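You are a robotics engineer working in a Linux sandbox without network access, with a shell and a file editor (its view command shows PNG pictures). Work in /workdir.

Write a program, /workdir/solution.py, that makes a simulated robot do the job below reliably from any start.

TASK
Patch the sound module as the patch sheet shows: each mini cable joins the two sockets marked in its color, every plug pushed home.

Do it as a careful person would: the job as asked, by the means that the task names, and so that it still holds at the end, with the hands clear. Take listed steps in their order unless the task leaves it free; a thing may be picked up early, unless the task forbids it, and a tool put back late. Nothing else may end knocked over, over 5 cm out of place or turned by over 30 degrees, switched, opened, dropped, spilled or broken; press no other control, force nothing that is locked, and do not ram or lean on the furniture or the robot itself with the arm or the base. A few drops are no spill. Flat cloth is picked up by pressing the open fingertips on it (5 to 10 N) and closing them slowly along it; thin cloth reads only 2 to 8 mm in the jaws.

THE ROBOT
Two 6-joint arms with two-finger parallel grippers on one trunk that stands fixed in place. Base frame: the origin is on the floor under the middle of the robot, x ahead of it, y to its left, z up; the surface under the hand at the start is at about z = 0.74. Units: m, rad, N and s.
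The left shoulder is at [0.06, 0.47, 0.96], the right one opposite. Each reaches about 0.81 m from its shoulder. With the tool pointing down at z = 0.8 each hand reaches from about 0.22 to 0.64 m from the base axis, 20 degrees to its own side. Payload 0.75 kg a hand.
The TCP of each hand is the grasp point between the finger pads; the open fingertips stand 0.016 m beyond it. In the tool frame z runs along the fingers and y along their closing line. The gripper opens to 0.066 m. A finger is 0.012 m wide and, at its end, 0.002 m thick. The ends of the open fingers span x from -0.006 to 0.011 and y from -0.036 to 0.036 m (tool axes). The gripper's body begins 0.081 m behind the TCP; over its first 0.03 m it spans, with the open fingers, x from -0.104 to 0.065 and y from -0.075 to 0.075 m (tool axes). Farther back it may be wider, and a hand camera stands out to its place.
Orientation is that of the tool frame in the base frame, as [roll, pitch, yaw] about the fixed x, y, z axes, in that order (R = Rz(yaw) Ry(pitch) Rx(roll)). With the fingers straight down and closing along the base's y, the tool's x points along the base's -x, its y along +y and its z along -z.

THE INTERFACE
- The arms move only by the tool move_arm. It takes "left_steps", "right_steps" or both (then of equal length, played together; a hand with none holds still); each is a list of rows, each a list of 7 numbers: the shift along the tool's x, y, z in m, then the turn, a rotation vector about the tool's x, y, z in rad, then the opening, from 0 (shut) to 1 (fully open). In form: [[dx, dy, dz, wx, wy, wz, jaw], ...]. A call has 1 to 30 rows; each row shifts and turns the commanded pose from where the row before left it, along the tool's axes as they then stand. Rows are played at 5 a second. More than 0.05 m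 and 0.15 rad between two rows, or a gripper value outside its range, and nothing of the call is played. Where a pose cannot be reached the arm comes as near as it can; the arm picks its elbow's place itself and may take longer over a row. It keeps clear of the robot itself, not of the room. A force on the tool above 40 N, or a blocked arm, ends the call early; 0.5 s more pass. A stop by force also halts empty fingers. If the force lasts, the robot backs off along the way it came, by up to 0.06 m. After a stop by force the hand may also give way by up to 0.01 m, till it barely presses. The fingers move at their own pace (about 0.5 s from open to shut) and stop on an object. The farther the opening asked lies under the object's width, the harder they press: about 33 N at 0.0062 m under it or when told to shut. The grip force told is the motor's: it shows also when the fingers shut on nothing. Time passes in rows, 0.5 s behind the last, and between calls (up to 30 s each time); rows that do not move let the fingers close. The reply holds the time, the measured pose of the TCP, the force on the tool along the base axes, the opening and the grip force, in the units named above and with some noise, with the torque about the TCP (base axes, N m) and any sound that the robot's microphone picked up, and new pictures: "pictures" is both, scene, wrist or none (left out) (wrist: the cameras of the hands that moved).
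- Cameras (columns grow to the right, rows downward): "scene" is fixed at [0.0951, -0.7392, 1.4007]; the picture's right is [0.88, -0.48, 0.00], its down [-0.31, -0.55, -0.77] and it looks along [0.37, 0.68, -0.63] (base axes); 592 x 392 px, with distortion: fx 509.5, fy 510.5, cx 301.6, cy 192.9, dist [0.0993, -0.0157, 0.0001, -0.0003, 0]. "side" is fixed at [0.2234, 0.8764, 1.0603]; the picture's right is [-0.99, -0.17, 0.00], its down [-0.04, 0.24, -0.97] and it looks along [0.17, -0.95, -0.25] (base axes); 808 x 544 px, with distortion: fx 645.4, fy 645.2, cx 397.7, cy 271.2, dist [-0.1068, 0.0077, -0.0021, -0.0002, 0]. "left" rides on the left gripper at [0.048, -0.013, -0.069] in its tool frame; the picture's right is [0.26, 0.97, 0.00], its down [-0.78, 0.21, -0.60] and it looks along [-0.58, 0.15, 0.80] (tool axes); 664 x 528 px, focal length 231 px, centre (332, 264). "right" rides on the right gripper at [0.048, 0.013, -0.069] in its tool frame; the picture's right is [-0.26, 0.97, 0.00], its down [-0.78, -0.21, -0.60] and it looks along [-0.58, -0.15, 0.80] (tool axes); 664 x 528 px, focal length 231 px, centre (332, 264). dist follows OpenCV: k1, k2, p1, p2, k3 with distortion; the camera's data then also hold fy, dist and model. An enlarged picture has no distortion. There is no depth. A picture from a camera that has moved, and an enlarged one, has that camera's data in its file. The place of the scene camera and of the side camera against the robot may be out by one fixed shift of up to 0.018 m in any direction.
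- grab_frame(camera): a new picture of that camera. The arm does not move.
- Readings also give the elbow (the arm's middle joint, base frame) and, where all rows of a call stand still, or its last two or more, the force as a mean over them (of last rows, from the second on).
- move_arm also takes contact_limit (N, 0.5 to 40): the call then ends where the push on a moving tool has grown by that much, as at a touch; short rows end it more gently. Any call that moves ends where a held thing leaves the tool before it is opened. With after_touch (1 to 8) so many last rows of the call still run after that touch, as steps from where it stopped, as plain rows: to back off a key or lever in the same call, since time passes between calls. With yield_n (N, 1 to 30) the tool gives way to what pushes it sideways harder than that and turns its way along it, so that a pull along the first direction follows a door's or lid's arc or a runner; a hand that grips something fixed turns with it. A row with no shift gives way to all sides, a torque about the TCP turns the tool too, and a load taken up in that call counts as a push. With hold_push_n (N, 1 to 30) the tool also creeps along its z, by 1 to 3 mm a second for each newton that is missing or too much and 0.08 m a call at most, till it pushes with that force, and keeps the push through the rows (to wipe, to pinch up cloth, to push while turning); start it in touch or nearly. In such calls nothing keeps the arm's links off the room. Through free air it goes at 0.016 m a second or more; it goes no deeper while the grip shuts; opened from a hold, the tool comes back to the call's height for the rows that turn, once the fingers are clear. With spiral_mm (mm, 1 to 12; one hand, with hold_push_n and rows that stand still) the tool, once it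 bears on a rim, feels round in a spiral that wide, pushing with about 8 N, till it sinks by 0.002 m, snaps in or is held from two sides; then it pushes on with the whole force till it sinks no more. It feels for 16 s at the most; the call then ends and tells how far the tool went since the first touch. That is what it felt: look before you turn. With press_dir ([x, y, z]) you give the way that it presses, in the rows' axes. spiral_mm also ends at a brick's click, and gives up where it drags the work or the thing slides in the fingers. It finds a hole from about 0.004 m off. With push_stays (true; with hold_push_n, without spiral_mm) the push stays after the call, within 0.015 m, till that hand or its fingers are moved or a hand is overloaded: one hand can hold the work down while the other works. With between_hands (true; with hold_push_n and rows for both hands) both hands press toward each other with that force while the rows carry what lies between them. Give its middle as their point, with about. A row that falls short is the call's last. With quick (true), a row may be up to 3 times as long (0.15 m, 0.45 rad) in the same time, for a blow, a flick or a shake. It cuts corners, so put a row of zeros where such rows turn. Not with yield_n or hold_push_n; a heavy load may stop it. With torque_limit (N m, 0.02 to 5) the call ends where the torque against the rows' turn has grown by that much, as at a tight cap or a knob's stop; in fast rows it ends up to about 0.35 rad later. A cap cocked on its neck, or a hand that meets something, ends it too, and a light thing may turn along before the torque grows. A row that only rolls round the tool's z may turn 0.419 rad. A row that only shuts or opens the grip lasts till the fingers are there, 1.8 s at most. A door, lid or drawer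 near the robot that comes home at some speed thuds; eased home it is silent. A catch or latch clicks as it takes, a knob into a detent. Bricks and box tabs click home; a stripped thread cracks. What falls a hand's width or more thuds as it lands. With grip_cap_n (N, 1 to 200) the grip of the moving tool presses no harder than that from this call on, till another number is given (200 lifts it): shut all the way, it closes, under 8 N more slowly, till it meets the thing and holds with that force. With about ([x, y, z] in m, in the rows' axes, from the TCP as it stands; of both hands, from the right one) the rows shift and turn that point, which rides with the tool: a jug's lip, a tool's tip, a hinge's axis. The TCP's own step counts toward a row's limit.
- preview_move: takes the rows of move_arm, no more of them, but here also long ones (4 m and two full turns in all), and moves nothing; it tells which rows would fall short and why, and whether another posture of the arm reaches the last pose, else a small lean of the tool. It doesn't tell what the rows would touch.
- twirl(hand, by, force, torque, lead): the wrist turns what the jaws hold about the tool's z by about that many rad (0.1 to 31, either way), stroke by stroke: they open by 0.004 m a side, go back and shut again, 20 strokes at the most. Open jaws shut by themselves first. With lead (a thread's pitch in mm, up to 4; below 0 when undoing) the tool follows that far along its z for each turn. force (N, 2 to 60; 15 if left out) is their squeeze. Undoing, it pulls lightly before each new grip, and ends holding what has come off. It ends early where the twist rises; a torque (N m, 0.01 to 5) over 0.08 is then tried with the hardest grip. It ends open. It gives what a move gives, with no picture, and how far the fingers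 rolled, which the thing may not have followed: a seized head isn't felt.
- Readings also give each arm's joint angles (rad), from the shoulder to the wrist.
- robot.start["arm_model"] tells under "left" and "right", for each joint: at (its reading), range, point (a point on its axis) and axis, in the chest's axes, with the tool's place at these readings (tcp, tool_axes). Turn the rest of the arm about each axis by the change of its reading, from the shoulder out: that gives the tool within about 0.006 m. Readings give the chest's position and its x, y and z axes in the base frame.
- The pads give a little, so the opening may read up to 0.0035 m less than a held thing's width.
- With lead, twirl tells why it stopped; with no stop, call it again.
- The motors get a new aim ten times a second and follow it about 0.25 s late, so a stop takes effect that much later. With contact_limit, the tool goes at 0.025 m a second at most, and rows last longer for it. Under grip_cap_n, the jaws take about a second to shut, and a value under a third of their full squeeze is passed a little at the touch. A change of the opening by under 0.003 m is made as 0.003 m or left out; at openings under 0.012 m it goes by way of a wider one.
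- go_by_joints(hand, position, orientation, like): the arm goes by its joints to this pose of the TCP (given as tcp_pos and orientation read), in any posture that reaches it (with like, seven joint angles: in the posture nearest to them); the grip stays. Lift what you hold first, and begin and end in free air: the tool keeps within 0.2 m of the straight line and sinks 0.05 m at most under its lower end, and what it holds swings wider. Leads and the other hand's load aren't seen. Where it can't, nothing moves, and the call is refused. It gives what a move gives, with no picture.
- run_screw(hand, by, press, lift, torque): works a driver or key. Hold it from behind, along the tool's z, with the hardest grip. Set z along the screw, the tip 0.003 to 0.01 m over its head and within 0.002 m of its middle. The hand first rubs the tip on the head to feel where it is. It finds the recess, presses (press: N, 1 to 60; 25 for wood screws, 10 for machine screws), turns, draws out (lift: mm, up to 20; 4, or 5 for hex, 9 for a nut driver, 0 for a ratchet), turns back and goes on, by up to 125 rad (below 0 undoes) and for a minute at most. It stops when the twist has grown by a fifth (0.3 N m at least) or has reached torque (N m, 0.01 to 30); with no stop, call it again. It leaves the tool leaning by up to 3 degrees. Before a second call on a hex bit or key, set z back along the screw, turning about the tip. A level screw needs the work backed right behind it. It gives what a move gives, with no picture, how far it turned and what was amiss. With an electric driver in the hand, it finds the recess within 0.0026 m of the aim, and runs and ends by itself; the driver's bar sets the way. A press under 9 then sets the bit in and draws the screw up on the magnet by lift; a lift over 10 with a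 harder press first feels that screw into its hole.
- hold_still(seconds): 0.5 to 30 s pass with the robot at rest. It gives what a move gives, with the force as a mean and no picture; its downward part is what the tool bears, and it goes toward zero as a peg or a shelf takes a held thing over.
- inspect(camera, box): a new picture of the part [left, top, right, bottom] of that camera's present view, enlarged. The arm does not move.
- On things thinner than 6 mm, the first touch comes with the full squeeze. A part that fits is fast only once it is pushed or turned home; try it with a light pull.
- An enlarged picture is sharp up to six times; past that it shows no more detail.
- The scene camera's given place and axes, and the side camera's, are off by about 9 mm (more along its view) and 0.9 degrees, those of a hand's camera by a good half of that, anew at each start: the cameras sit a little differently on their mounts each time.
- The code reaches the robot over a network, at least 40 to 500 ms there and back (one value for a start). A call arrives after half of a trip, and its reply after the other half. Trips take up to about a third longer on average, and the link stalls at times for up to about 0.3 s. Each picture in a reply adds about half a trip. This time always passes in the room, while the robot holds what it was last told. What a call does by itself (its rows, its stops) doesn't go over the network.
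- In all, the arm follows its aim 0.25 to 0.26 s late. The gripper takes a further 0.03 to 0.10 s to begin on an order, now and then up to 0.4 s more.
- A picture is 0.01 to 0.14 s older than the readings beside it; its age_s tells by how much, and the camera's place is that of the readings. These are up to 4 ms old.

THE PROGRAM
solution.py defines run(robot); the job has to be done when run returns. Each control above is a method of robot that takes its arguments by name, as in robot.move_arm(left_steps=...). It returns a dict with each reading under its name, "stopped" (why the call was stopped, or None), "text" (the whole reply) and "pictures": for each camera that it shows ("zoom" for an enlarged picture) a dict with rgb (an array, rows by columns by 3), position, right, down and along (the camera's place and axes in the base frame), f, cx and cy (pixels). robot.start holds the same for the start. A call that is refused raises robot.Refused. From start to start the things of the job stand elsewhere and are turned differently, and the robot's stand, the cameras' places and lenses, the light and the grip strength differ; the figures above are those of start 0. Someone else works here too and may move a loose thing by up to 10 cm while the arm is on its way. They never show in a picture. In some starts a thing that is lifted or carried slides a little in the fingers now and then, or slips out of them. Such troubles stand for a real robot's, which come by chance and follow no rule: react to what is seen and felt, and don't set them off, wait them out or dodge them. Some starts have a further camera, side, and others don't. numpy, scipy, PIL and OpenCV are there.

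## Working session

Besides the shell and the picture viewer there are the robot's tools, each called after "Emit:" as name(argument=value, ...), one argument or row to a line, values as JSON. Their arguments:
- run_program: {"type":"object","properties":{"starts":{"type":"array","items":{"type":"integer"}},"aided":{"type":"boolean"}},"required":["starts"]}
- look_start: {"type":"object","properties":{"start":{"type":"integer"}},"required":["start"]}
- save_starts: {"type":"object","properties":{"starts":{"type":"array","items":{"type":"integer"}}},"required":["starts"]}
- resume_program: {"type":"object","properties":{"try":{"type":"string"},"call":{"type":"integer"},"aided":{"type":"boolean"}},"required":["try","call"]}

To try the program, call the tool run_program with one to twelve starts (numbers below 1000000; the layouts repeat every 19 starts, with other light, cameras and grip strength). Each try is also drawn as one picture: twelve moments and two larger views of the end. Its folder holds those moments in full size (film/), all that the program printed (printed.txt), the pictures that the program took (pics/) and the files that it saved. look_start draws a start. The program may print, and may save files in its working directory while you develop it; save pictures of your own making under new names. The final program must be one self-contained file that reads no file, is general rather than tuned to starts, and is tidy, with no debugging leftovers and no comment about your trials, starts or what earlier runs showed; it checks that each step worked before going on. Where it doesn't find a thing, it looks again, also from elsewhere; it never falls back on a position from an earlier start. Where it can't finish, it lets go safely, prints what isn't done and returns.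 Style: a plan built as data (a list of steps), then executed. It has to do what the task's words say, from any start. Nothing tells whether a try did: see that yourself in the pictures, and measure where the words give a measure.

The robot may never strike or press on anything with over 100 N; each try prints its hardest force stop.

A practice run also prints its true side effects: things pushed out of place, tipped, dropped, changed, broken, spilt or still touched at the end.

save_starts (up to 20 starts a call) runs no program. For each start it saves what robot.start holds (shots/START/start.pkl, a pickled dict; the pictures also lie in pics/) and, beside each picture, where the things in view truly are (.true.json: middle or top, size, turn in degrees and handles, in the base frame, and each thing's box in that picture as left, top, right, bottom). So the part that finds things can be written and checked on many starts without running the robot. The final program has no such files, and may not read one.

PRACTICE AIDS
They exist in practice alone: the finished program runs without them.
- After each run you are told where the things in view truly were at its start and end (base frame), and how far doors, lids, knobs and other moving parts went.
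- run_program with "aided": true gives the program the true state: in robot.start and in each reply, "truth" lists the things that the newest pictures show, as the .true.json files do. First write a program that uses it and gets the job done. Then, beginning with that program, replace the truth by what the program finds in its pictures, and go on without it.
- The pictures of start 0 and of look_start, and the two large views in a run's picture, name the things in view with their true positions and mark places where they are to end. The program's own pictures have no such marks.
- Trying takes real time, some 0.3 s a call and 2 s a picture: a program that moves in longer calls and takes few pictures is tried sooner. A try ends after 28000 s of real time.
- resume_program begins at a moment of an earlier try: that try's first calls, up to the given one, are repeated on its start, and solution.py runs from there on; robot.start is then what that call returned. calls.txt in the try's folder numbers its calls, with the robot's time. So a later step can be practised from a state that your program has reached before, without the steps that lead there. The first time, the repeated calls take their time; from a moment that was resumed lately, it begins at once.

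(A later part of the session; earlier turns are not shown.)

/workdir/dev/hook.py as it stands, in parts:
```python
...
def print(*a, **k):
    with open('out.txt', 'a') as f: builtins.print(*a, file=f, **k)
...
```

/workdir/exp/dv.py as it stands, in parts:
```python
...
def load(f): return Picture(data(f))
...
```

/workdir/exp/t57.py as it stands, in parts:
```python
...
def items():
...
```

```bash
cd /workdir; cat exp/mock.py exp/mall.sh dev/hook.py dev/d1.py dev/d3.py build.py; grep -E "^(green|yellow|red|purple|blue|orange|survey|check|parking):|^Not done|STOPPED" runs/037_start77/out.txt | head -50
```

```text
import sys; sys.path.insert(0,'/workdir/exp')
import core, pickle, time, traceback, numpy as np
from core import *
np.set_printoptions(precision=3, suppress=True, linewidth=190)
LAY=pickle.load(open('/workdir/exp/lay.pkl','rb'))
WIRING={'green':[(1,1),(1,2)],'yellow':[(1,0),(1,3)],'red':[(0,3),(2,4)],'purple':[(0,1),(1,4)],'blue':[(0,4),(2,5)],'orange':[(0,2),(1,5)]}
V='-v' in sys.argv; BAND='-b' in sys.argv
core.print=(lambda *a,**k: print(*a)) if V else (lambda *a,**k: print('    !',*a) if not str(a[0]).startswith(' ') else None)
class Fake:
    class Refused(Exception): pass
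    def __init__(s,n):
        s.start=pickle.load(open(f'/workdir/shots/{n}/start.pkl','rb')); s.arms=[Arm(h,s.start) for h in HANDS]
        s.cmd={a.name:a.pose.copy() for a in s.arms}; s.t=0; s.job=None; s.worst={}; s.step=''; s.times={}; s.info=None; s.band=None; s.needs={}
    def tick(s,dt): s.t+=dt; s.times[s.step.split()[0]]=s.times.get(s.step.split()[0],0)+dt
    def reply(s,text=''):
        r=dict(text=text,stopped=None,time=s.t)
        for a in s.arms:
            T=a.links(a.joints)[0]
            r.update({a.name+'_tcp_pos':T[:3,3],a.name+'_orientation':Rotation.from_matrix(T[:3,:3]).as_euler('xyz'),a.name+'_opening':a.opening,a.name+'_wrist_force':[0,0,0]})
        return r
    def note(s,k,v):
        if v<s.worst.get(k,(9,))[0]: s.worst[k]=(round(float(v),3),s.step,s.info)
    def move_arm(s,**kw):
        n=max(len(kw.get(a.name+'_steps',[])) for a in s.arms); assert 1<=n<=30,n
        pressing=sys._getframe(2).f_code.co_name=='press'
        for i in range(n):
            for a in s.arms:
                if a.name+'_steps' in kw:
                    row=np.array(kw[a.name+'_steps'][i]); assert length(row[:3])<=.05 and length(row[3:6])<=.15 and 0<=row[6]<=1,(row,s.step)
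                    s.cmd[a.name]=s.cmd[a.name]@frame(rotation(row[3:6]),row[:3]); q,m=a.solve(s.cmd[a.name])
                    a.joints=np.clip(a.joints,q-a.play(q),q+a.play(q)); a.opening=row[6]*.066 or .0095
                    s.info=(a.name,[sys._getframe(k).f_code.co_name for k in (2,3,4)],i,n,q.round(2).tolist()); s.note('margin',m)
                    if not pressing and s.job.world.panel is not None:
                        g=s.job.world.gaps(a,a.joints)
                        if 'pick' not in s.step or 'swivel' in s.info[1]: s.note('table',g[0])
                        s.note('deck',g[1:4].min()); s.note('module',g[4:6].min())
                        if len(g)>7: s.note('plugs',g[6:-1].min() if a.opening<.02 else 1)
                        if len(g)>6: s.note('sheet',g[-1])
            s.note('arms',gap_between(s.arms,[a.joints for a in s.arms]))
            s.band_step()
        s.tick(n/5+0.8)
        return s.reply('snap' if pressing and n==7 and sys._getframe(4).f_code.co_name=='snaps_in' and sys._getframe(3).f_locals['force']>10 else '')
    def band_step(s):
        J=s.job; G=[a.grip for a in J.arms]; col=[g.colour for g in G if g]
        if not col or not BAND: s.band=None; return
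        plugs=[]
        for a,g in zip(s.arms,G):
            if g: plugs.append(a.links(a.joints)[0]@g.plug)
            else:
                k=[k for k in J.world.seated if J.world.entered[k]==col[0]]
                if not k: s.band=None; return
                plugs.append(plug_frame(J.world.socket(k[0]),-Z,PIN))
        E=np.array([on_axis(p,PLUG_END+.012) for p in plugs]); S=[a.spheres(a.joints) for a in s.arms]
        C=np.vstack([c for c,r in S]); R=np.hstack([r for c,r in S])+.001
        if s.band is None: s.band=np.linspace(E[0],E[1],40); s.prev=(E,C)
        E0,C0=s.prev; n=int(max(abs(C-C0).max(),abs(E-E0).max())/.002)+2; B=s.band
        for f in np.linspace(0,1,n+1)[1:]:
            c=C0+(C-C0)*f; B[[0,-1]]=E0+(E-E0)*f
            for it in range(3):
                for _ in range(2): B[1:-1]=(B[:-2]+B[2:]+B[1:-1])/3
                d=B[1:-1,None]-c; l=length(d); B[1:-1]+=(d/l[...,None]*(R-l).clip(0)[...,None]).sum(1)
            w=np.r_[0,np.cumsum(length(np.diff(B,axis=0)))]; B=np.transpose([np.interp(np.linspace(0,w[-1],40),w,x) for x in B.T])
        s.band=B; s.prev=(E,C); need=w[-1]+.024; s.needs.setdefault(s.step,[]).append(round(need*1000))
        if not (s.info[1][1]=='straight' and s.info[1][2]=='take_hanging'): s.note('-need',-need)
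    def grab_frame(s,camera): pass
    def hold_still(s,seconds): s.tick(seconds+.3); return s.reply()
class Pic:
    def __init__(s,pose): s.pose=pose
    def shows(s,p): return np.ones(p.shape[:-1],bool)
    def likeness(s,c): return np.zeros((8,8),np.float32)
    def clear(s,p): return np.zeros(p.shape[:-1],bool)
    def pixel(s,p): return p[...,:2]*0
def trial(n,seed=0):
    rng=np.random.default_rng(n+100*seed); L=LAY[n]; robot=Fake(n); job=robot.job=Job(robot)
    def look(arm,target=None,size=0):
        robot.tick(.4)
        if target is not None:
            px=arm.lens.pixel(carry(inverse(arm.pose@arm.mount),target)); robot.note('view',min(px.min(),(arm.lens.size-px).min())/1000)
        return Pic(arm.pose@arm.mount)
    job.rig.look=look
    PANEL.find=lambda p,g,s,m=(): inverse(p.pose)@L['panel']; PANEL.last=(0,0,0); core.find_mount=lambda p,m,o: m; core.warm_cast=lambda *a: 0
    def read_sheet():
        guess=frame(about(Y,-SHEET_SLOPE),job.world.panel[:3,3]+(0.22,0,0.135)); job.world.sheet=guess@shift(0.04*Z)
        arm=sorted(job.arms,key=lambda arm:-arm.side*guess[1,3])[0]; other=job.rig.other(arm)
        job.rig.route({arm:job.survey.view(arm,guess[:3,3],0.36,60*DEG),other:other.home}); job.world.sheet=L['sheet']; job.world.wiring=WIRING
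    job.survey.read_sheet=read_sheet
    lying={c:[plug_frame(np.array(p),about(Z,np.radians(y-90))[:,0],0.025) for p,y in v.items()] for c,v in L['plugs'].items()}
    for c in WIRING: lying.setdefault(c,[plug_frame(np.array([.38,-.4,.745]),-X,.025)])
    hang={}
    def plugs_in(picture,colour,plane,spread,*a):
        holders=[a for a in job.arms if a.grip]
        if holders:
            if 0 not in hang or length(hang[0][:3,2]-plane[:3,0])>1e-3: hang[0]=plug_frame(plane[:3,3]+rng.normal(size=3)*(.025,.025,.005)*(1 if spread>.05 else .4),unit(-Z+rng.normal(size=3)*.12),PLUG_MIDDLE)
            return [hang[0]]
        return [p for p in lying[colour] if length(on_axis(p,PLUG_MIDDLE)[:2]-plane[:2,3])<spread+.01]
    core.plugs_in=plugs_in
    def fit_grip(arm,picture):
        g=arm.grip
        if not hasattr(g,'seen'):
            g.seen=1
            if sys._getframe(3).f_code.co_name=='press_rear': g.plug=Hold(rng.uniform(57,63)*DEG,rng.uniform(.024,.029),rng.uniform(.002,.005)).plug()
            else: g.plug=plug_frame(on_axis(g.plug,.033),unit(g.plug[:3,2]+(.03,0,-.03)+rng.normal(size=3)*(.03,.1,.03)),.033+rng.normal()*.0015)
        return True
    core.fit_grip=lambda arm,picture: (fit_grip(arm,picture),setattr(arm.grip,'unseen',0))[0]; core.fit_plug=lambda picture,likeness,plug,*a: (plug,1)
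    for name in ('take_standing','swivel','lift','take_hanging','hover','spread','enter','push_home','put_down','resting'):
        for o in (job.handling,job.patching):
            if hasattr(o,name):
                def wrap(f,name=name):
                    def g(*a):
                        before=robot.step
                        robot.step=' '.join([name+('.pick' if name in ('swivel','put_down') else ''),(before+' -').split()[1]]+[f'{e.arm.name[0]}{e.socket}{round(float(e.hold.angle)/DEG)}' for e in a[:1] if isinstance(e,End)])
                        if V: print(robot.step)
                        try: return f(*a)
                        finally: robot.step=before
                    return g
                setattr(o,name,wrap(getattr(o,name)))
    if '-f' in sys.argv:
        done=set(); H=job.handling; P=job.patching
        def once(k): return k not in done and not done.add(k)
        plug_in=P.plug_in; let_go=H.let_go; swivel=H.swivel; cs=list(WIRING); cs=cs[n%6:]+cs[:n%6]
        def my_plug_in(c):
            half=bool(set(WIRING[c])&job.world.seated); arm=job.rig.holders()[0]
            if c==cs[0] and half and once(c):
                at=arm.pose[:3,3]*(1,1,0)+(-.03,0,0); at[2]=.79 if job.world.over_module(at,0) else .745
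                lying[c]=[plug_frame(at,about(Z,rng.uniform(0,6.3))[:,0],PLUG_MIDDLE)]; arm.opening=0; job.rig.check_grips()
            if c==cs[1] and half and once(c): arm.grip.plug=Hold(72*DEG,.03,.004).plug(); raise Trouble('fault bad last')
            if c==cs[2] and once(c): job.troubles[c]+=3; raise Trouble('fault restart')
            return plug_in(c)
        my_plug_in.__name__='plug_in'; P.plug_in=my_plug_in
        def my_let_go(arm):
            if not arm.grip.socket and arm.pose[2,3]<.8:
                p=arm.pose@arm.grip.plug; lying[arm.grip.colour]=[plug_frame(on_axis(p,.03)*(1,1,0)+.745*Z,level(p[:3,2]),.03)]
            let_go(arm)
        H.let_go=my_let_go
        def my_swivel(arm,pose):
            swivel(arm,pose)
            if arm.grip.colour==cs[3] and once(cs[3]): arm.grip.plug=Hold(75*DEG,.03,.004).plug()
        H.swivel=my_swivel
    t0=time.process_time()
    def named(step):
        def f(*a):
            robot.step=f"{step.action.__name__} {step.subject} "+' '.join(f'{e.arm.name[0]}{e.socket}{round(float(e.hold.angle)/DEG)}' for e in a[:1] if isinstance(e,End))
            if V: print(robot.step)
            step.action(*a)
        return step._replace(action=f)
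    while plan:=job.plan(): job.perform([named(s) for s in plan])
    robot.step='finish'; job.finish()
    print(n,'seated',len(job.world.seated),'t',round(robot.t),'cpu',round(time.process_time()-t0),dict(job.troubles),''.join(c[0] for c in job.patching.order))
    lim=dict(margin=-.03,table=.005,deck=.01,module=.001,plugs=.003,sheet=.01,arms=.02,view=.03); lim["-need"]=-.28
    print('    ',{k:v for k,v in robot.worst.items() if v[0]<lim[k]})
    if V: print(*[f'{k} {v[::2]}' for k,v in robot.needs.items() if max(v)>275],sep='\n')
    return robot
Arm.give=lambda s,f: np.zeros(6)
if __name__=='__main__':
    for n in [int(a) for a in sys.argv[1:] if a.isdigit()] or range(19):
        try: r=trial(n)
        except Exception: print(n,traceback.format_exc(limit=-1)[-300:])
    print({k:round(v) for k,v in r.times.items()})
#!/bin/bash
cd /workdir/exp
python3 mock.py 0 1 2 3 4 5 6 7 8 9 "$@" > /tmp/m1.txt 2>&1 & python3 mock.py 10 11 12 13 14 15 16 17 18 "$@" > /tmp/m2.txt 2>&1; wait
cat /tmp/m1.txt /tmp/m2.txt | cut -c1-${W:-400} | sed -E "s/np.float64//g; s/'//g" | head -${N:-70}
import pickle, traceback, time, sys, os
np.set_printoptions(precision=4, suppress=True, linewidth=190)
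import builtins
def print(*a, **k):
    with open('out.txt', 'a') as f: builtins.print(*a, file=f, **k)
def snapshot(job):
    return dict(world=dict(vars(job.world)), lying=dict(job.survey.lying), order=job.patching.order, panel_seen={a.name: v for a, v in job.patching.panel_seen.items()}, dropped=dict(job.rig.dropped),
                arms=[{k: (dict(vars(v)) if k == 'grip' and v else v) for k, v in vars(a).items() if k != 'lens'} for a in job.arms])
LIMIT = 1400
class Spy:
    def __init__(s, robot, n=0, start=None):
        s.r, s.n, s.job, s.start, s.Refused, s.t, s.cpu = robot, n, None, start or robot.start, robot.Refused, 0, 0
        pickle.dump(s.start, open('start.pkl', 'wb'))
    def __getattr__(s, name):
        def f(**kw):
            s.n += 1
            if s.t > LIMIT: raise TimeoutError('dev limit')
            r = getattr(s.r, name)(**kw)
            if 'time' in r: s.t = r['time']
            if s.job:
                pickle.dump(dict(n=s.n, t=s.t, name=name, kw=kw, text=r['text'], truth=r.get('truth'), **snapshot(s.job)), open('log.pkl', 'ab'))
            for k, p in (r.get('pictures') or {}).items():
                pickle.dump(dict(p, n=s.n, cam=kw.get('camera', k), rgb=cv2.imencode('.jpg', p['rgb'][:, :, ::-1], [cv2.IMWRITE_JPEG_QUALITY, 95, cv2.IMWRITE_JPEG_SAMPLING_FACTOR, cv2.IMWRITE_JPEG_SAMPLING_FACTOR_444])[1].tobytes()), open('shots.pkl', 'ab'))
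            if 'heard' in r['text']: print('   HEARD', s.n, r['text'][r['text'].index('heard'):][:60].split('\n')[0])
            if 'out of reach' in r['text']: print('   SHORT', s.n, r['text'][r['text'].index('out of reach'):][45:150].split('\n')[0])
            if r.get('stopped'): print('   STOPPED', s.n, r['stopped'][:200])
            return r
        return f
def traced(obj, spy, names):
    for name in names:
        def wrap(f, name=name):
            def g(*a, **k):
                print(f'[{spy.n} t={spy.t:.0f} cpu={time.process_time():.0f} w={time.strftime("%H:%M:%S")}] {name}', *[(x.arm.name, x.socket, round(float(x.hold.angle) / DEG)) if isinstance(x, End) else getattr(x, 'name', x) for x in a[:1] if isinstance(x, (str, End, Arm))])
                if name == 'pick' and spy.job.world.seated: spy.grab_frame(camera='scene')
                return f(*a, **k)
            return g
        if hasattr(obj, name): setattr(obj, name, wrap(getattr(obj, name)))
STEPS = ['take_standing', 'pick', 'swivel', 'lift', 'take_hanging', 'hover', 'spread', 'enter', 'push_home', 'recover', 'finish', 'put_down', 'look_over', 'part']
def spied(spy):
    job = spy.job = Job(spy)
    for o in (job, job.handling, job.patching): traced(o, spy, STEPS)
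    return job
def fresh(robot): return spied(Spy(robot))
def resumed(robot, run, n):
    d = '/workdir/runs/' + run + '/'
    job = spied(Spy(robot, n, pickle.load(open(d + 'start.pkl', 'rb'))))
    f = open(d + 'log.pkl', 'rb'); out = open('log.pkl', 'ab')
    while True:
        try: e = pickle.load(f)
        except EOFError: break
        if e['n'] > n: break
        pickle.dump(e, out)
    out.close()
    vars(job.world).update(e['world']); job.survey.lying = e['lying']; job.patching.order = e['order']; job.patching.panel_seen = {a: e['panel_seen'][a.name] for a in job.arms if a.name in (e['panel_seen'] or {})}
    for a, v in zip(job.arms, e['arms']):
        vars(a).update(v)
        if a.grip: g = Grip(None, None); vars(g).update(a.grip); a.grip = g
        if 'left_tcp_pos' in robot.start: a.read(robot.start)
    return job
def tb(): print(''.join(traceback.format_exception(sys.exc_info()[1], limit=-4))[-1200:])
def run(robot):
    job = fresh(robot)
    try:
        while (plan := job.plan()) and job.troubles.total() < 20:
            job.perform(plan)
        job.finish()
    except Exception: tb()
def crowd(job, side, colour):
    """Practice only: sweep a cable's plugs against the module's cheek."""
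    arm = job.arms[side < 0]; rig, panel = job.rig, job.world.panel
    picture, plugs = next(job.survey.search(colour))
    P = np.array([carry(inverse(panel), on_axis(p, PLUG_MIDDLE)) for p in plugs]); print('plugs', P.round(3))
    arm.jaw = 0
    axes = panel[:3, :3] @ about(X, -side * 25 * DEG) @ attitude(0, 0)
    for dx, gap in ((0.05, 0.012), (0.0, 0.02), (0.035, 0.01)):
        y0 = max(abs(P[:, 1]).max() + 0.025, 0.255)
        def at(y, z): return frame(axes, carry(panel, (P[:, 0].mean() + dx, side * y, 0)) * (1, 1, 0) + z * Z)
        rig.route({arm: arm.solve(at(y0, 0.8))[0]})
        rig.straight(arm, at(y0, 0.765), pace=0.4)
        rig.press(arm, np.array([at(y0, 0.757)] * 2 + [at(y, 0.755) for y in np.linspace(y0, 0.166 + gap + 0.007, 14)]), np.ones(16))
        print('swept', carry(inverse(panel), arm.pose[:3, 3]).round(3), arm.force)
        rig.straight(arm, shift(0.05 * Z + 0.015 * side * panel[:3, 1]) @ arm.pose, pace=0.4)
    arm.jaw = 1.0
    rig.robot.grab_frame(camera='scene')


def run(robot):
    number = int(os.getcwd().rsplit('start', 1)[1])
    job = fresh(robot)
    try:
        if number >= 2000:
            while not job.patching.order and (plan := job.plan()):
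                job.perform(plan)
            side, colour = (1, 'green') if number % 2 else (-1, 'blue')
            try: crowd(job, side, colour)
            except Trouble as e: print('crowd', e); job.recover('x', e)
        if 2000 <= number < 3000:
            while job.troubles[colour] < 6 and not job.rig.holders() and job.rig.time < 170:
                job.perform([Step(colour, job.handling.pick, [colour])])
            print('RESULT', colour, bool(job.rig.holders()), job.troubles[colour], dict(job.handling.partings), job.rig.time)
            job.rig.robot.grab_frame(camera='scene')
            return
        while (plan := job.plan()) and job.troubles.total() < 20:
            job.perform(plan)
        job.finish()
    except Exception: tb()
import sys,glob
parts=sorted(glob.glob('/workdir/src/[a-z]_*.py'))
code=''.join(open(p).read() for p in parts)
open('/workdir/exp/core.py','w').write(code)
if len(sys.argv)>1:
    if sys.argv[1]=='final': code=''.join(l for l in code.splitlines(True) if '# DEV' not in l)
    else: code+='\n\n'+open('/workdir/dev/hook.py').read()+open(sys.argv[1]).read()
    compile(code,'solution.py','exec')
    open('/workdir/solution.py','w').write(code)
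   STOPPED 274 stopped in row 11 (left hand): the arm was blocked; the commanded pose is now the measured one
blue: a move ended early (stopped in row 11 (left hand): the arm was blocked; the commanded pose is now the measured one)
   STOPPED 281 stopped in row 10 (left hand): the arm was blocked; the commanded pose is now the measured one
blue: a move ended early (stopped in row 10 (left hand): the arm was blocked; the commanded pose is now the measured one)
   STOPPED 288 stopped in row 8 (left hand): the arm was blocked; the commanded pose is now the measured one
blue: a move ended early (stopped in row 8 (left hand): the arm was blocked; the commanded pose is now the measured one)
   STOPPED 294 stopped in row 6 (left hand): the arm was blocked; the commanded pose is now the measured one
blue: a move ended early (stopped in row 6 (left hand): the arm was blocked; the commanded pose is now the measured one)
   STOPPED 301 stopped in row 4 (left hand): the arm was blocked; the commanded pose is now the measured one
blue: a move ended early (stopped in row 4 (left hand): the arm was blocked; the commanded pose is now the measured one)
   STOPPED 308 stopped in row 5 (left hand): the arm was blocked; the commanded pose is now the measured one
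blue: a move ended early (stopped in row 5 (left hand): the arm was blocked; the commanded pose is now the measured one)
   STOPPED 315 stopped in row 7 (left hand): the arm was blocked; the commanded pose is now the measured one
blue: a move ended early (stopped in row 7 (left hand): the arm was blocked; the commanded pose is now the measured one)
   STOPPED 322 stopped in row 10 (left hand): the arm was blocked; the commanded pose is now the measured one
blue: a move ended early (stopped in row 10 (left hand): the arm was blocked; the commanded pose is now the measured one)
   STOPPED 329 stopped in row 8 (left hand): the arm was blocked; the commanded pose is now the measured one
blue: a move ended early (stopped in row 8 (left hand): the arm was blocked; the commanded pose is now the measured one)
   STOPPED 336 stopped in row 8 (left hand): the arm was blocked; the commanded pose is now the measured one
blue: a move ended early (stopped in row 8 (left hand): the arm was blocked; the commanded pose is now the measured one)
   STOPPED 343 stopped in row 3 (left hand): the arm was blocked; the commanded pose is now the measured one
blue: a move ended early (stopped in row 3 (left hand): the arm was blocked; the commanded pose is now the measured one)
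   STOPPED 351 stopped in row 9 (left hand): the arm was blocked; the commanded pose is now the measured one
blue: a move ended early (stopped in row 9 (left hand): the arm was blocked; the commanded pose is now the measured one)
   STOPPED 358 stopped in row 8 (left hand): the arm was blocked; the commanded pose is now the measured one
blue: a move ended early (stopped in row 8 (left hand): the arm was blocked; the commanded pose is now the measured one)
   STOPPED 365 stopped in row 8 (left hand): the arm was blocked; the commanded pose is now the measured one
blue: a move ended early (stopped in row 8 (left hand): the arm was blocked; the commanded pose is now the measured one)
   STOPPED 372 stopped in row 9 (left hand): the arm was blocked; the commanded pose is now the measured one
blue: a move ended early (stopped in row 9 (left hand): the arm was blocked; the commanded pose is now the measured one)
   STOPPED 379 stopped in row 4 (left hand): the arm was blocked; the commanded pose is now the measured one
Not done: the blue cable is not patched.
```

```bash
cd /workdir; cat exp/lg.sh; grep -n "^\[" runs/037_start77/out.txt | sed -n 1,60p | cut -c1-120; cat > /tmp/l77.py <<'E'
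import pickle,numpy as np
np.set_printoptions(precision=3,suppress=True,linewidth=200)
f=open('/workdir/runs/037_start77/log.pkl','rb')
while True:
    try: e=pickle.load(f)
    except EOFError: break
    if 258<=e['n']<=302 and e['name']=='move_arm':
        print(e['n'],round(e['t']),[(a['pose'][:3,3],a['force'],bool(a['grip'])) for a in e['arms']],{k:len(v) if hasattr(v,'__len__') else v for k,v in e['kw'].items()})
    if e['n']==274: print(e['world']['entered'],e['world']['panel'][:3,3])
E
python3 /tmp/l77.py
```

```text
#!/bin/bash
cut -c1-${W:-130} /workdir/runs/$1/out.txt | sed -E 's/ cpu=[0-9]+ w=[0-9:]+//; s/ +/ /g' | grep -v -E "^ (${X:-zzz}|option|aim|feel)" 
2:[8 t=12 cpu=14 w=11:33:18] pick green
14:[20 t=38 cpu=16 w=11:35:32] swivel left
17:[25 t=48 cpu=16 w=11:37:54] lift left
18:[28 t=62 cpu=17 w=11:40:46] take_hanging right
26:[41 t=78 cpu=19 w=11:43:34] take_hanging left
27:[41 t=78 cpu=19 w=11:43:34] spread
35:[58 t=106 cpu=22 w=11:47:46] spread
38:[61 t=112 cpu=23 w=11:48:43] hover ('right', (1, 2), 48)
41:[63 t=117 cpu=23 w=11:49:12] enter ('right', (1, 2), 48)
55:[73 t=131 cpu=26 w=11:51:08] push_home ('right', (1, 2), 48)
59:[78 t=138 cpu=26 w=11:52:00] hover ('left', (1, 1), 48)
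62:[81 t=144 cpu=27 w=11:52:56] enter ('left', (1, 1), 48)
91:[101 t=171 cpu=31 w=11:56:39] push_home ('left', (1, 1), 48)
95:[106 t=179 cpu=32 w=11:57:28] pick yellow
108:[124 t=204 cpu=36 w=11:59:18] swivel left
113:[131 t=216 cpu=36 w=12:01:14] lift left
114:[134 t=230 cpu=37 w=12:03:11] take_hanging right
122:[147 t=248 cpu=40 w=12:05:36] spread
125:[150 t=254 cpu=40 w=12:06:38] hover ('left', (1, 0), 48)
128:[152 t=258 cpu=41 w=12:07:06] enter ('left', (1, 0), 48)
143:[162 t=271 cpu=43 w=12:09:06] push_home ('left', (1, 0), 48)
146:[165 t=276 cpu=44 w=12:09:51] take_standing ('left', (1, 0), 48)
153:[175 t=288 cpu=45 w=12:10:59] hover ('right', (1, 3), 48)
156:[178 t=295 cpu=45 w=12:11:57] enter ('right', (1, 3), 48)
185:[198 t=320 cpu=50 w=12:14:58] push_home ('right', (1, 3), 48)
189:[203 t=327 cpu=50 w=12:15:36] pick blue
201:[219 t=349 cpu=53 w=12:16:36] swivel right
204:[224 t=359 cpu=53 w=12:17:35] lift right
205:[227 t=372 cpu=53 w=12:18:37] take_hanging left
214:[242 t=392 cpu=57 w=12:20:19] spread
217:[245 t=398 cpu=57 w=12:20:59] hover ('right', (2, 5), 48)
220:[247 t=403 cpu=58 w=12:21:30] enter ('right', (2, 5), 48)
237:[259 t=419 cpu=60 w=12:23:48] push_home ('right', (2, 5), 48)
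238:[260 t=421 cpu=60 w=12:24:06] take_standing ('right', (2, 5), 48)
247:[272 t=437 cpu=62 w=12:26:37] hover ('left', (0, 4), 48)
251:[275 t=446 cpu=62 w=12:28:32] recover blue
253:[279 t=450 cpu=63 w=12:29:29] hover ('left', (0, 4), 48)
257:[282 t=458 cpu=63 w=12:31:07] recover blue
259:[286 t=462 cpu=64 w=12:32:02] hover ('left', (0, 4), 48)
263:[289 t=468 cpu=64 w=12:33:28] recover blue
265:[293 t=473 cpu=64 w=12:34:30] hover ('left', (0, 4), 48)
269:[295 t=477 cpu=65 w=12:35:33] recover blue
271:[299 t=482 cpu=65 w=12:36:22] hover ('left', (0, 4), 48)
275:[302 t=488 cpu=65 w=12:37:26] recover blue
277:[306 t=492 cpu=66 w=12:38:11] hover ('left', (0, 4), 48)
281:[309 t=498 cpu=66 w=12:39:12] recover blue
283:[313 t=502 cpu=67 w=12:40:06] hover ('left', (0, 4), 48)
287:[316 t=509 cpu=67 w=12:41:27] recover blue
289:[320 t=513 cpu=68 w=12:42:15] hover ('left', (0, 4), 48)
293:[323 t=521 cpu=68 w=12:43:51] recover blue
295:[327 t=525 cpu=69 w=12:44:41] hover ('left', (0, 4), 48)
299:[330 t=532 cpu=69 w=12:46:00] recover blue
301:[334 t=536 cpu=70 w=12:46:53] hover ('left', (0, 4), 48)
305:[337 t=543 cpu=70 w=12:48:16] recover blue
307:[341 t=547 cpu=71 w=12:49:21] hover ('left', (0, 4), 48)
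311:[344 t=554 cpu=71 w=12:51:05] recover blue
313:[349 t=560 cpu=71 w=12:52:25] hover ('left', (0, 4), 48)
317:[352 t=569 cpu=71 w=12:54:46] recover blue
319:[356 t=574 cpu=72 w=12:55:53] hover ('left', (0, 4), 48)
323:[359 t=580 cpu=72 w=12:57:35] recover blue
258 419 [(array([ 0.45 , -0.059,  0.906]), array([-3.7,  3.5,  0.8]), True), (array([ 0.437, -0.222,  0.815]), array([-3.9, -2.4,  4.5]), True)] {'right_steps': 7}
260 421 [(array([ 0.45 , -0.059,  0.906]), array([-3. ,  3.8, -0.3]), True), (array([ 0.438, -0.222,  0.81 ]), array([-9.3, -5.1,  5.5]), False)] {'right_steps': 1}
261 423 [(array([ 0.45 , -0.059,  0.906]), array([-2.6,  2.6,  0.6]), True), (array([ 0.439, -0.222,  0.811]), array([ 0. , -0.1,  0.2]), False)] {'right_steps': 6}
263 425 [(array([ 0.45 , -0.059,  0.905]), array([-1.4,  2.7, -0.6]), True), (array([ 0.432, -0.224,  0.826]), array([-1.5, -0.2, -2.7]), False)] {'right_steps': 2}
265 427 [(array([ 0.45 , -0.059,  0.905]), array([-3.1,  2.4,  0.9]), True), (array([ 0.446, -0.218,  0.813]), array([-2.2, -2.7,  2.3]), False)] {'right_steps': 1}
266 429 [(array([ 0.45 , -0.059,  0.905]), array([-1.4,  2.1, -1.1]), True), (array([ 0.447, -0.217,  0.813]), array([0.7, 1.4, 0.4]), True)] {'right_steps': 7}
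268 432 [(array([ 0.449, -0.059,  0.905]), array([-2.1,  2. ,  0. ]), True), (array([ 0.447, -0.219,  0.806]), array([-2. , -2.1,  5.5]), True)] {'right_steps': 7}
270 434 [(array([ 0.449, -0.059,  0.904]), array([-2.2,  2.2, -0.5]), True), (array([ 0.446, -0.219,  0.804]), array([ 4.8,  2.2, -0.3]), False)] {'right_steps': 1}
271 435 [(array([ 0.449, -0.059,  0.904]), array([-1.6,  0.5,  0.3]), True), (array([ 0.446, -0.218,  0.804]), array([0. , 1.7, 0.4]), False)] {'right_steps': 2}
272 437 [(array([ 0.449, -0.059,  0.904]), array([-1.6,  1.4,  0.3]), True), (array([ 0.425, -0.217,  0.822]), array([ 2. ,  2.7, -3.3]), False)] {'right_steps': 3}
273 441 [(array([ 0.449, -0.059,  0.904]), array([-1. ,  1.3,  0.4]), True), (array([ 0.425, -0.216,  0.893]), array([ 0.7, -0.7, -2.3]), False)] {'left_steps': 15, 'right_steps': 15}
274 444 [(array([ 0.374, -0.163,  0.869]), array([ 3.4, 11.4, -5.4]), True), (array([ 0.298, -0.243,  1.103]), array([ 0.9,  0.1, -3.1]), False)] {'left_steps': 14}
{(1, 2): 'green', (1, 1): 'green', (1, 0): 'yellow', (1, 3): 'yellow', (2, 5): 'blue'} [ 0.388 -0.111  0.785]
275 446 [(array([ 0.346, -0.164,  0.841]), array([0.2, 7. , 0.5]), True), (array([ 0.298, -0.242,  1.105]), array([-0.3, -0.2, -0.6]), False)] {'left_steps': 7}
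276 447 [(array([ 0.354, -0.164,  0.862]), array([ 2.7,  6.8, -0.3]), True), (array([ 0.298, -0.242,  1.105]), array([-0.6, -0.7,  0.4]), False)] {'left_steps': 1, 'grip_cap_n': 200}
278 448 [(array([ 0.353, -0.164,  0.861]), array([ 6.2, -2.7, -3.1]), True), (array([ 0.298, -0.242,  1.105]), array([-0.4, -0.8,  0.2]), False)] {'right_steps': 1, 'grip_cap_n': 200}
279 450 [(array([ 0.353, -0.164,  0.861]), array([ 5.8, -0.6, -4. ]), True), (array([ 0.298, -0.242,  1.103]), array([-0.9,  0.6,  1.8]), False)] {'right_steps': 4}
280 453 [(array([ 0.353, -0.164,  0.861]), array([ 5.6,  0. , -2.9]), True), (array([ 0.277, -0.253,  1.151]), array([ 0.2,  0.3, -2.4]), False)] {'left_steps': 6, 'right_steps': 6}
281 455 [(array([ 0.366, -0.168,  0.872]), array([ 4. , 21.7, -7.4]), True), (array([ 0.3  , -0.238,  1.099]), array([-0.1, -0.4,  2.8]), False)] {'left_steps': 12}
282 458 [(array([ 0.345, -0.164,  0.846]), array([0.3, 5.9, 0.8]), True), (array([ 0.3  , -0.238,  1.098]), array([-0.4, -0.6, -0.5]), False)] {'left_steps': 6}
283 458 [(array([ 0.351, -0.165,  0.865]), array([ 3.2, 13.5, -3.7]), True), (array([ 0.3  , -0.238,  1.098]), array([-0.7, -0.9, -0.6]), False)] {'left_steps': 1, 'grip_cap_n': 200}
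285 460 [(array([ 0.351, -0.165,  0.865]), array([ 7.3, -0.2, -4.3]), True), (array([ 0.3  , -0.238,  1.098]), array([ 0.3, -0.9, -0.2]), False)] {'right_steps': 1, 'grip_cap_n': 200}
286 462 [(array([ 0.351, -0.165,  0.865]), array([ 7.2,  0.9, -4.4]), True), (array([ 0.3  , -0.239,  1.099]), array([2.6, 1. , 0. ]), False)] {'right_steps': 4}
287 464 [(array([ 0.351, -0.165,  0.865]), array([ 6.8,  0.7, -3.4]), True), (array([ 0.276, -0.251,  1.159]), array([ 0.6, -0.2, -2.7]), False)] {'left_steps': 4, 'right_steps': 4}
288 466 [(array([ 0.366, -0.17 ,  0.876]), array([ 4.9, 27.1, -8.5]), True), (array([ 0.301, -0.24 ,  1.1  ]), array([ 0.4, -0.2,  1.8]), False)] {'left_steps': 11}
289 468 [(array([ 0.349, -0.168,  0.842]), array([-0.3,  9.6,  1.1]), True), (array([ 0.302, -0.241,  1.099]), array([ 0.1, -1. , -1. ]), False)] {'left_steps': 6}
290 469 [(array([ 0.357, -0.169,  0.864]), array([ 0.8, 14. , -1. ]), True), (array([ 0.302, -0.241,  1.099]), array([-0.8,  0.1, -1.8]), False)] {'left_steps': 1, 'grip_cap_n': 200}
292 471 [(array([ 0.358, -0.169,  0.864]), array([ 1.6,  6.1, -2. ]), True), (array([ 0.302, -0.241,  1.099]), array([-0.9, -0.3, -0.4]), False)] {'right_steps': 1, 'grip_cap_n': 200}
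293 473 [(array([ 0.358, -0.168,  0.864]), array([ 2.5,  6.5, -2.5]), True), (array([ 0.301, -0.241,  1.099]), array([ 0.2, -0.4, -1.9]), False)] {'right_steps': 4}
294 476 [(array([ 0.357, -0.169,  0.864]), array([ 2.8,  6.1, -2.4]), True), (array([ 0.279, -0.254,  1.158]), array([ 1.4,  0.7, -2.2]), False)] {'left_steps': 6, 'right_steps': 6}
295 477 [(array([ 0.354, -0.171,  0.835]), array([0. , 4.7, 1.1]), True), (array([ 0.298, -0.24 ,  1.1  ]), array([-0.9, -1.1, -2. ]), False)] {'left_steps': 5, 'right_steps': 5}
296 478 [(array([ 0.368, -0.171,  0.873]), array([-0.3, 11.8, -1.7]), True), (array([ 0.296, -0.241,  1.112]), array([ 0.2,  0.6, -2.9]), False)] {'left_steps': 1, 'grip_cap_n': 200}
298 480 [(array([ 0.368, -0.171,  0.873]), array([ 1.4,  8.4, -2.4]), True), (array([ 0.296, -0.241,  1.112]), array([ 0.5, -0.2, -2.5]), False)] {'right_steps': 1, 'grip_cap_n': 200}
299 482 [(array([ 0.368, -0.171,  0.873]), array([ 1.5,  8.3, -3.1]), True), (array([ 0.296, -0.24 ,  1.113]), array([1.9, 1. , 1.6]), False)] {'right_steps': 4}
300 484 [(array([ 0.368, -0.172,  0.873]), array([ 1.3,  6.1, -3.9]), True), (array([ 0.272, -0.254,  1.168]), array([ 0.4, -0.1, -2.9]), False)] {'left_steps': 6, 'right_steps': 6}
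301 486 [(array([ 0.358, -0.176,  0.866]), array([ 5.3,  3.5, -9.4]), True), (array([ 0.302, -0.239,  1.101]), array([-0.2,  0.4,  2.5]), False)] {'left_steps': 4}
302 488 [(array([ 0.342, -0.167,  0.854]), array([ 2.7, -2.9, -0.7]), True), (array([ 0.302, -0.239,  1.101]), array([-0.5, -1.1, -1.8]), False)] {'left_steps': 5}
```

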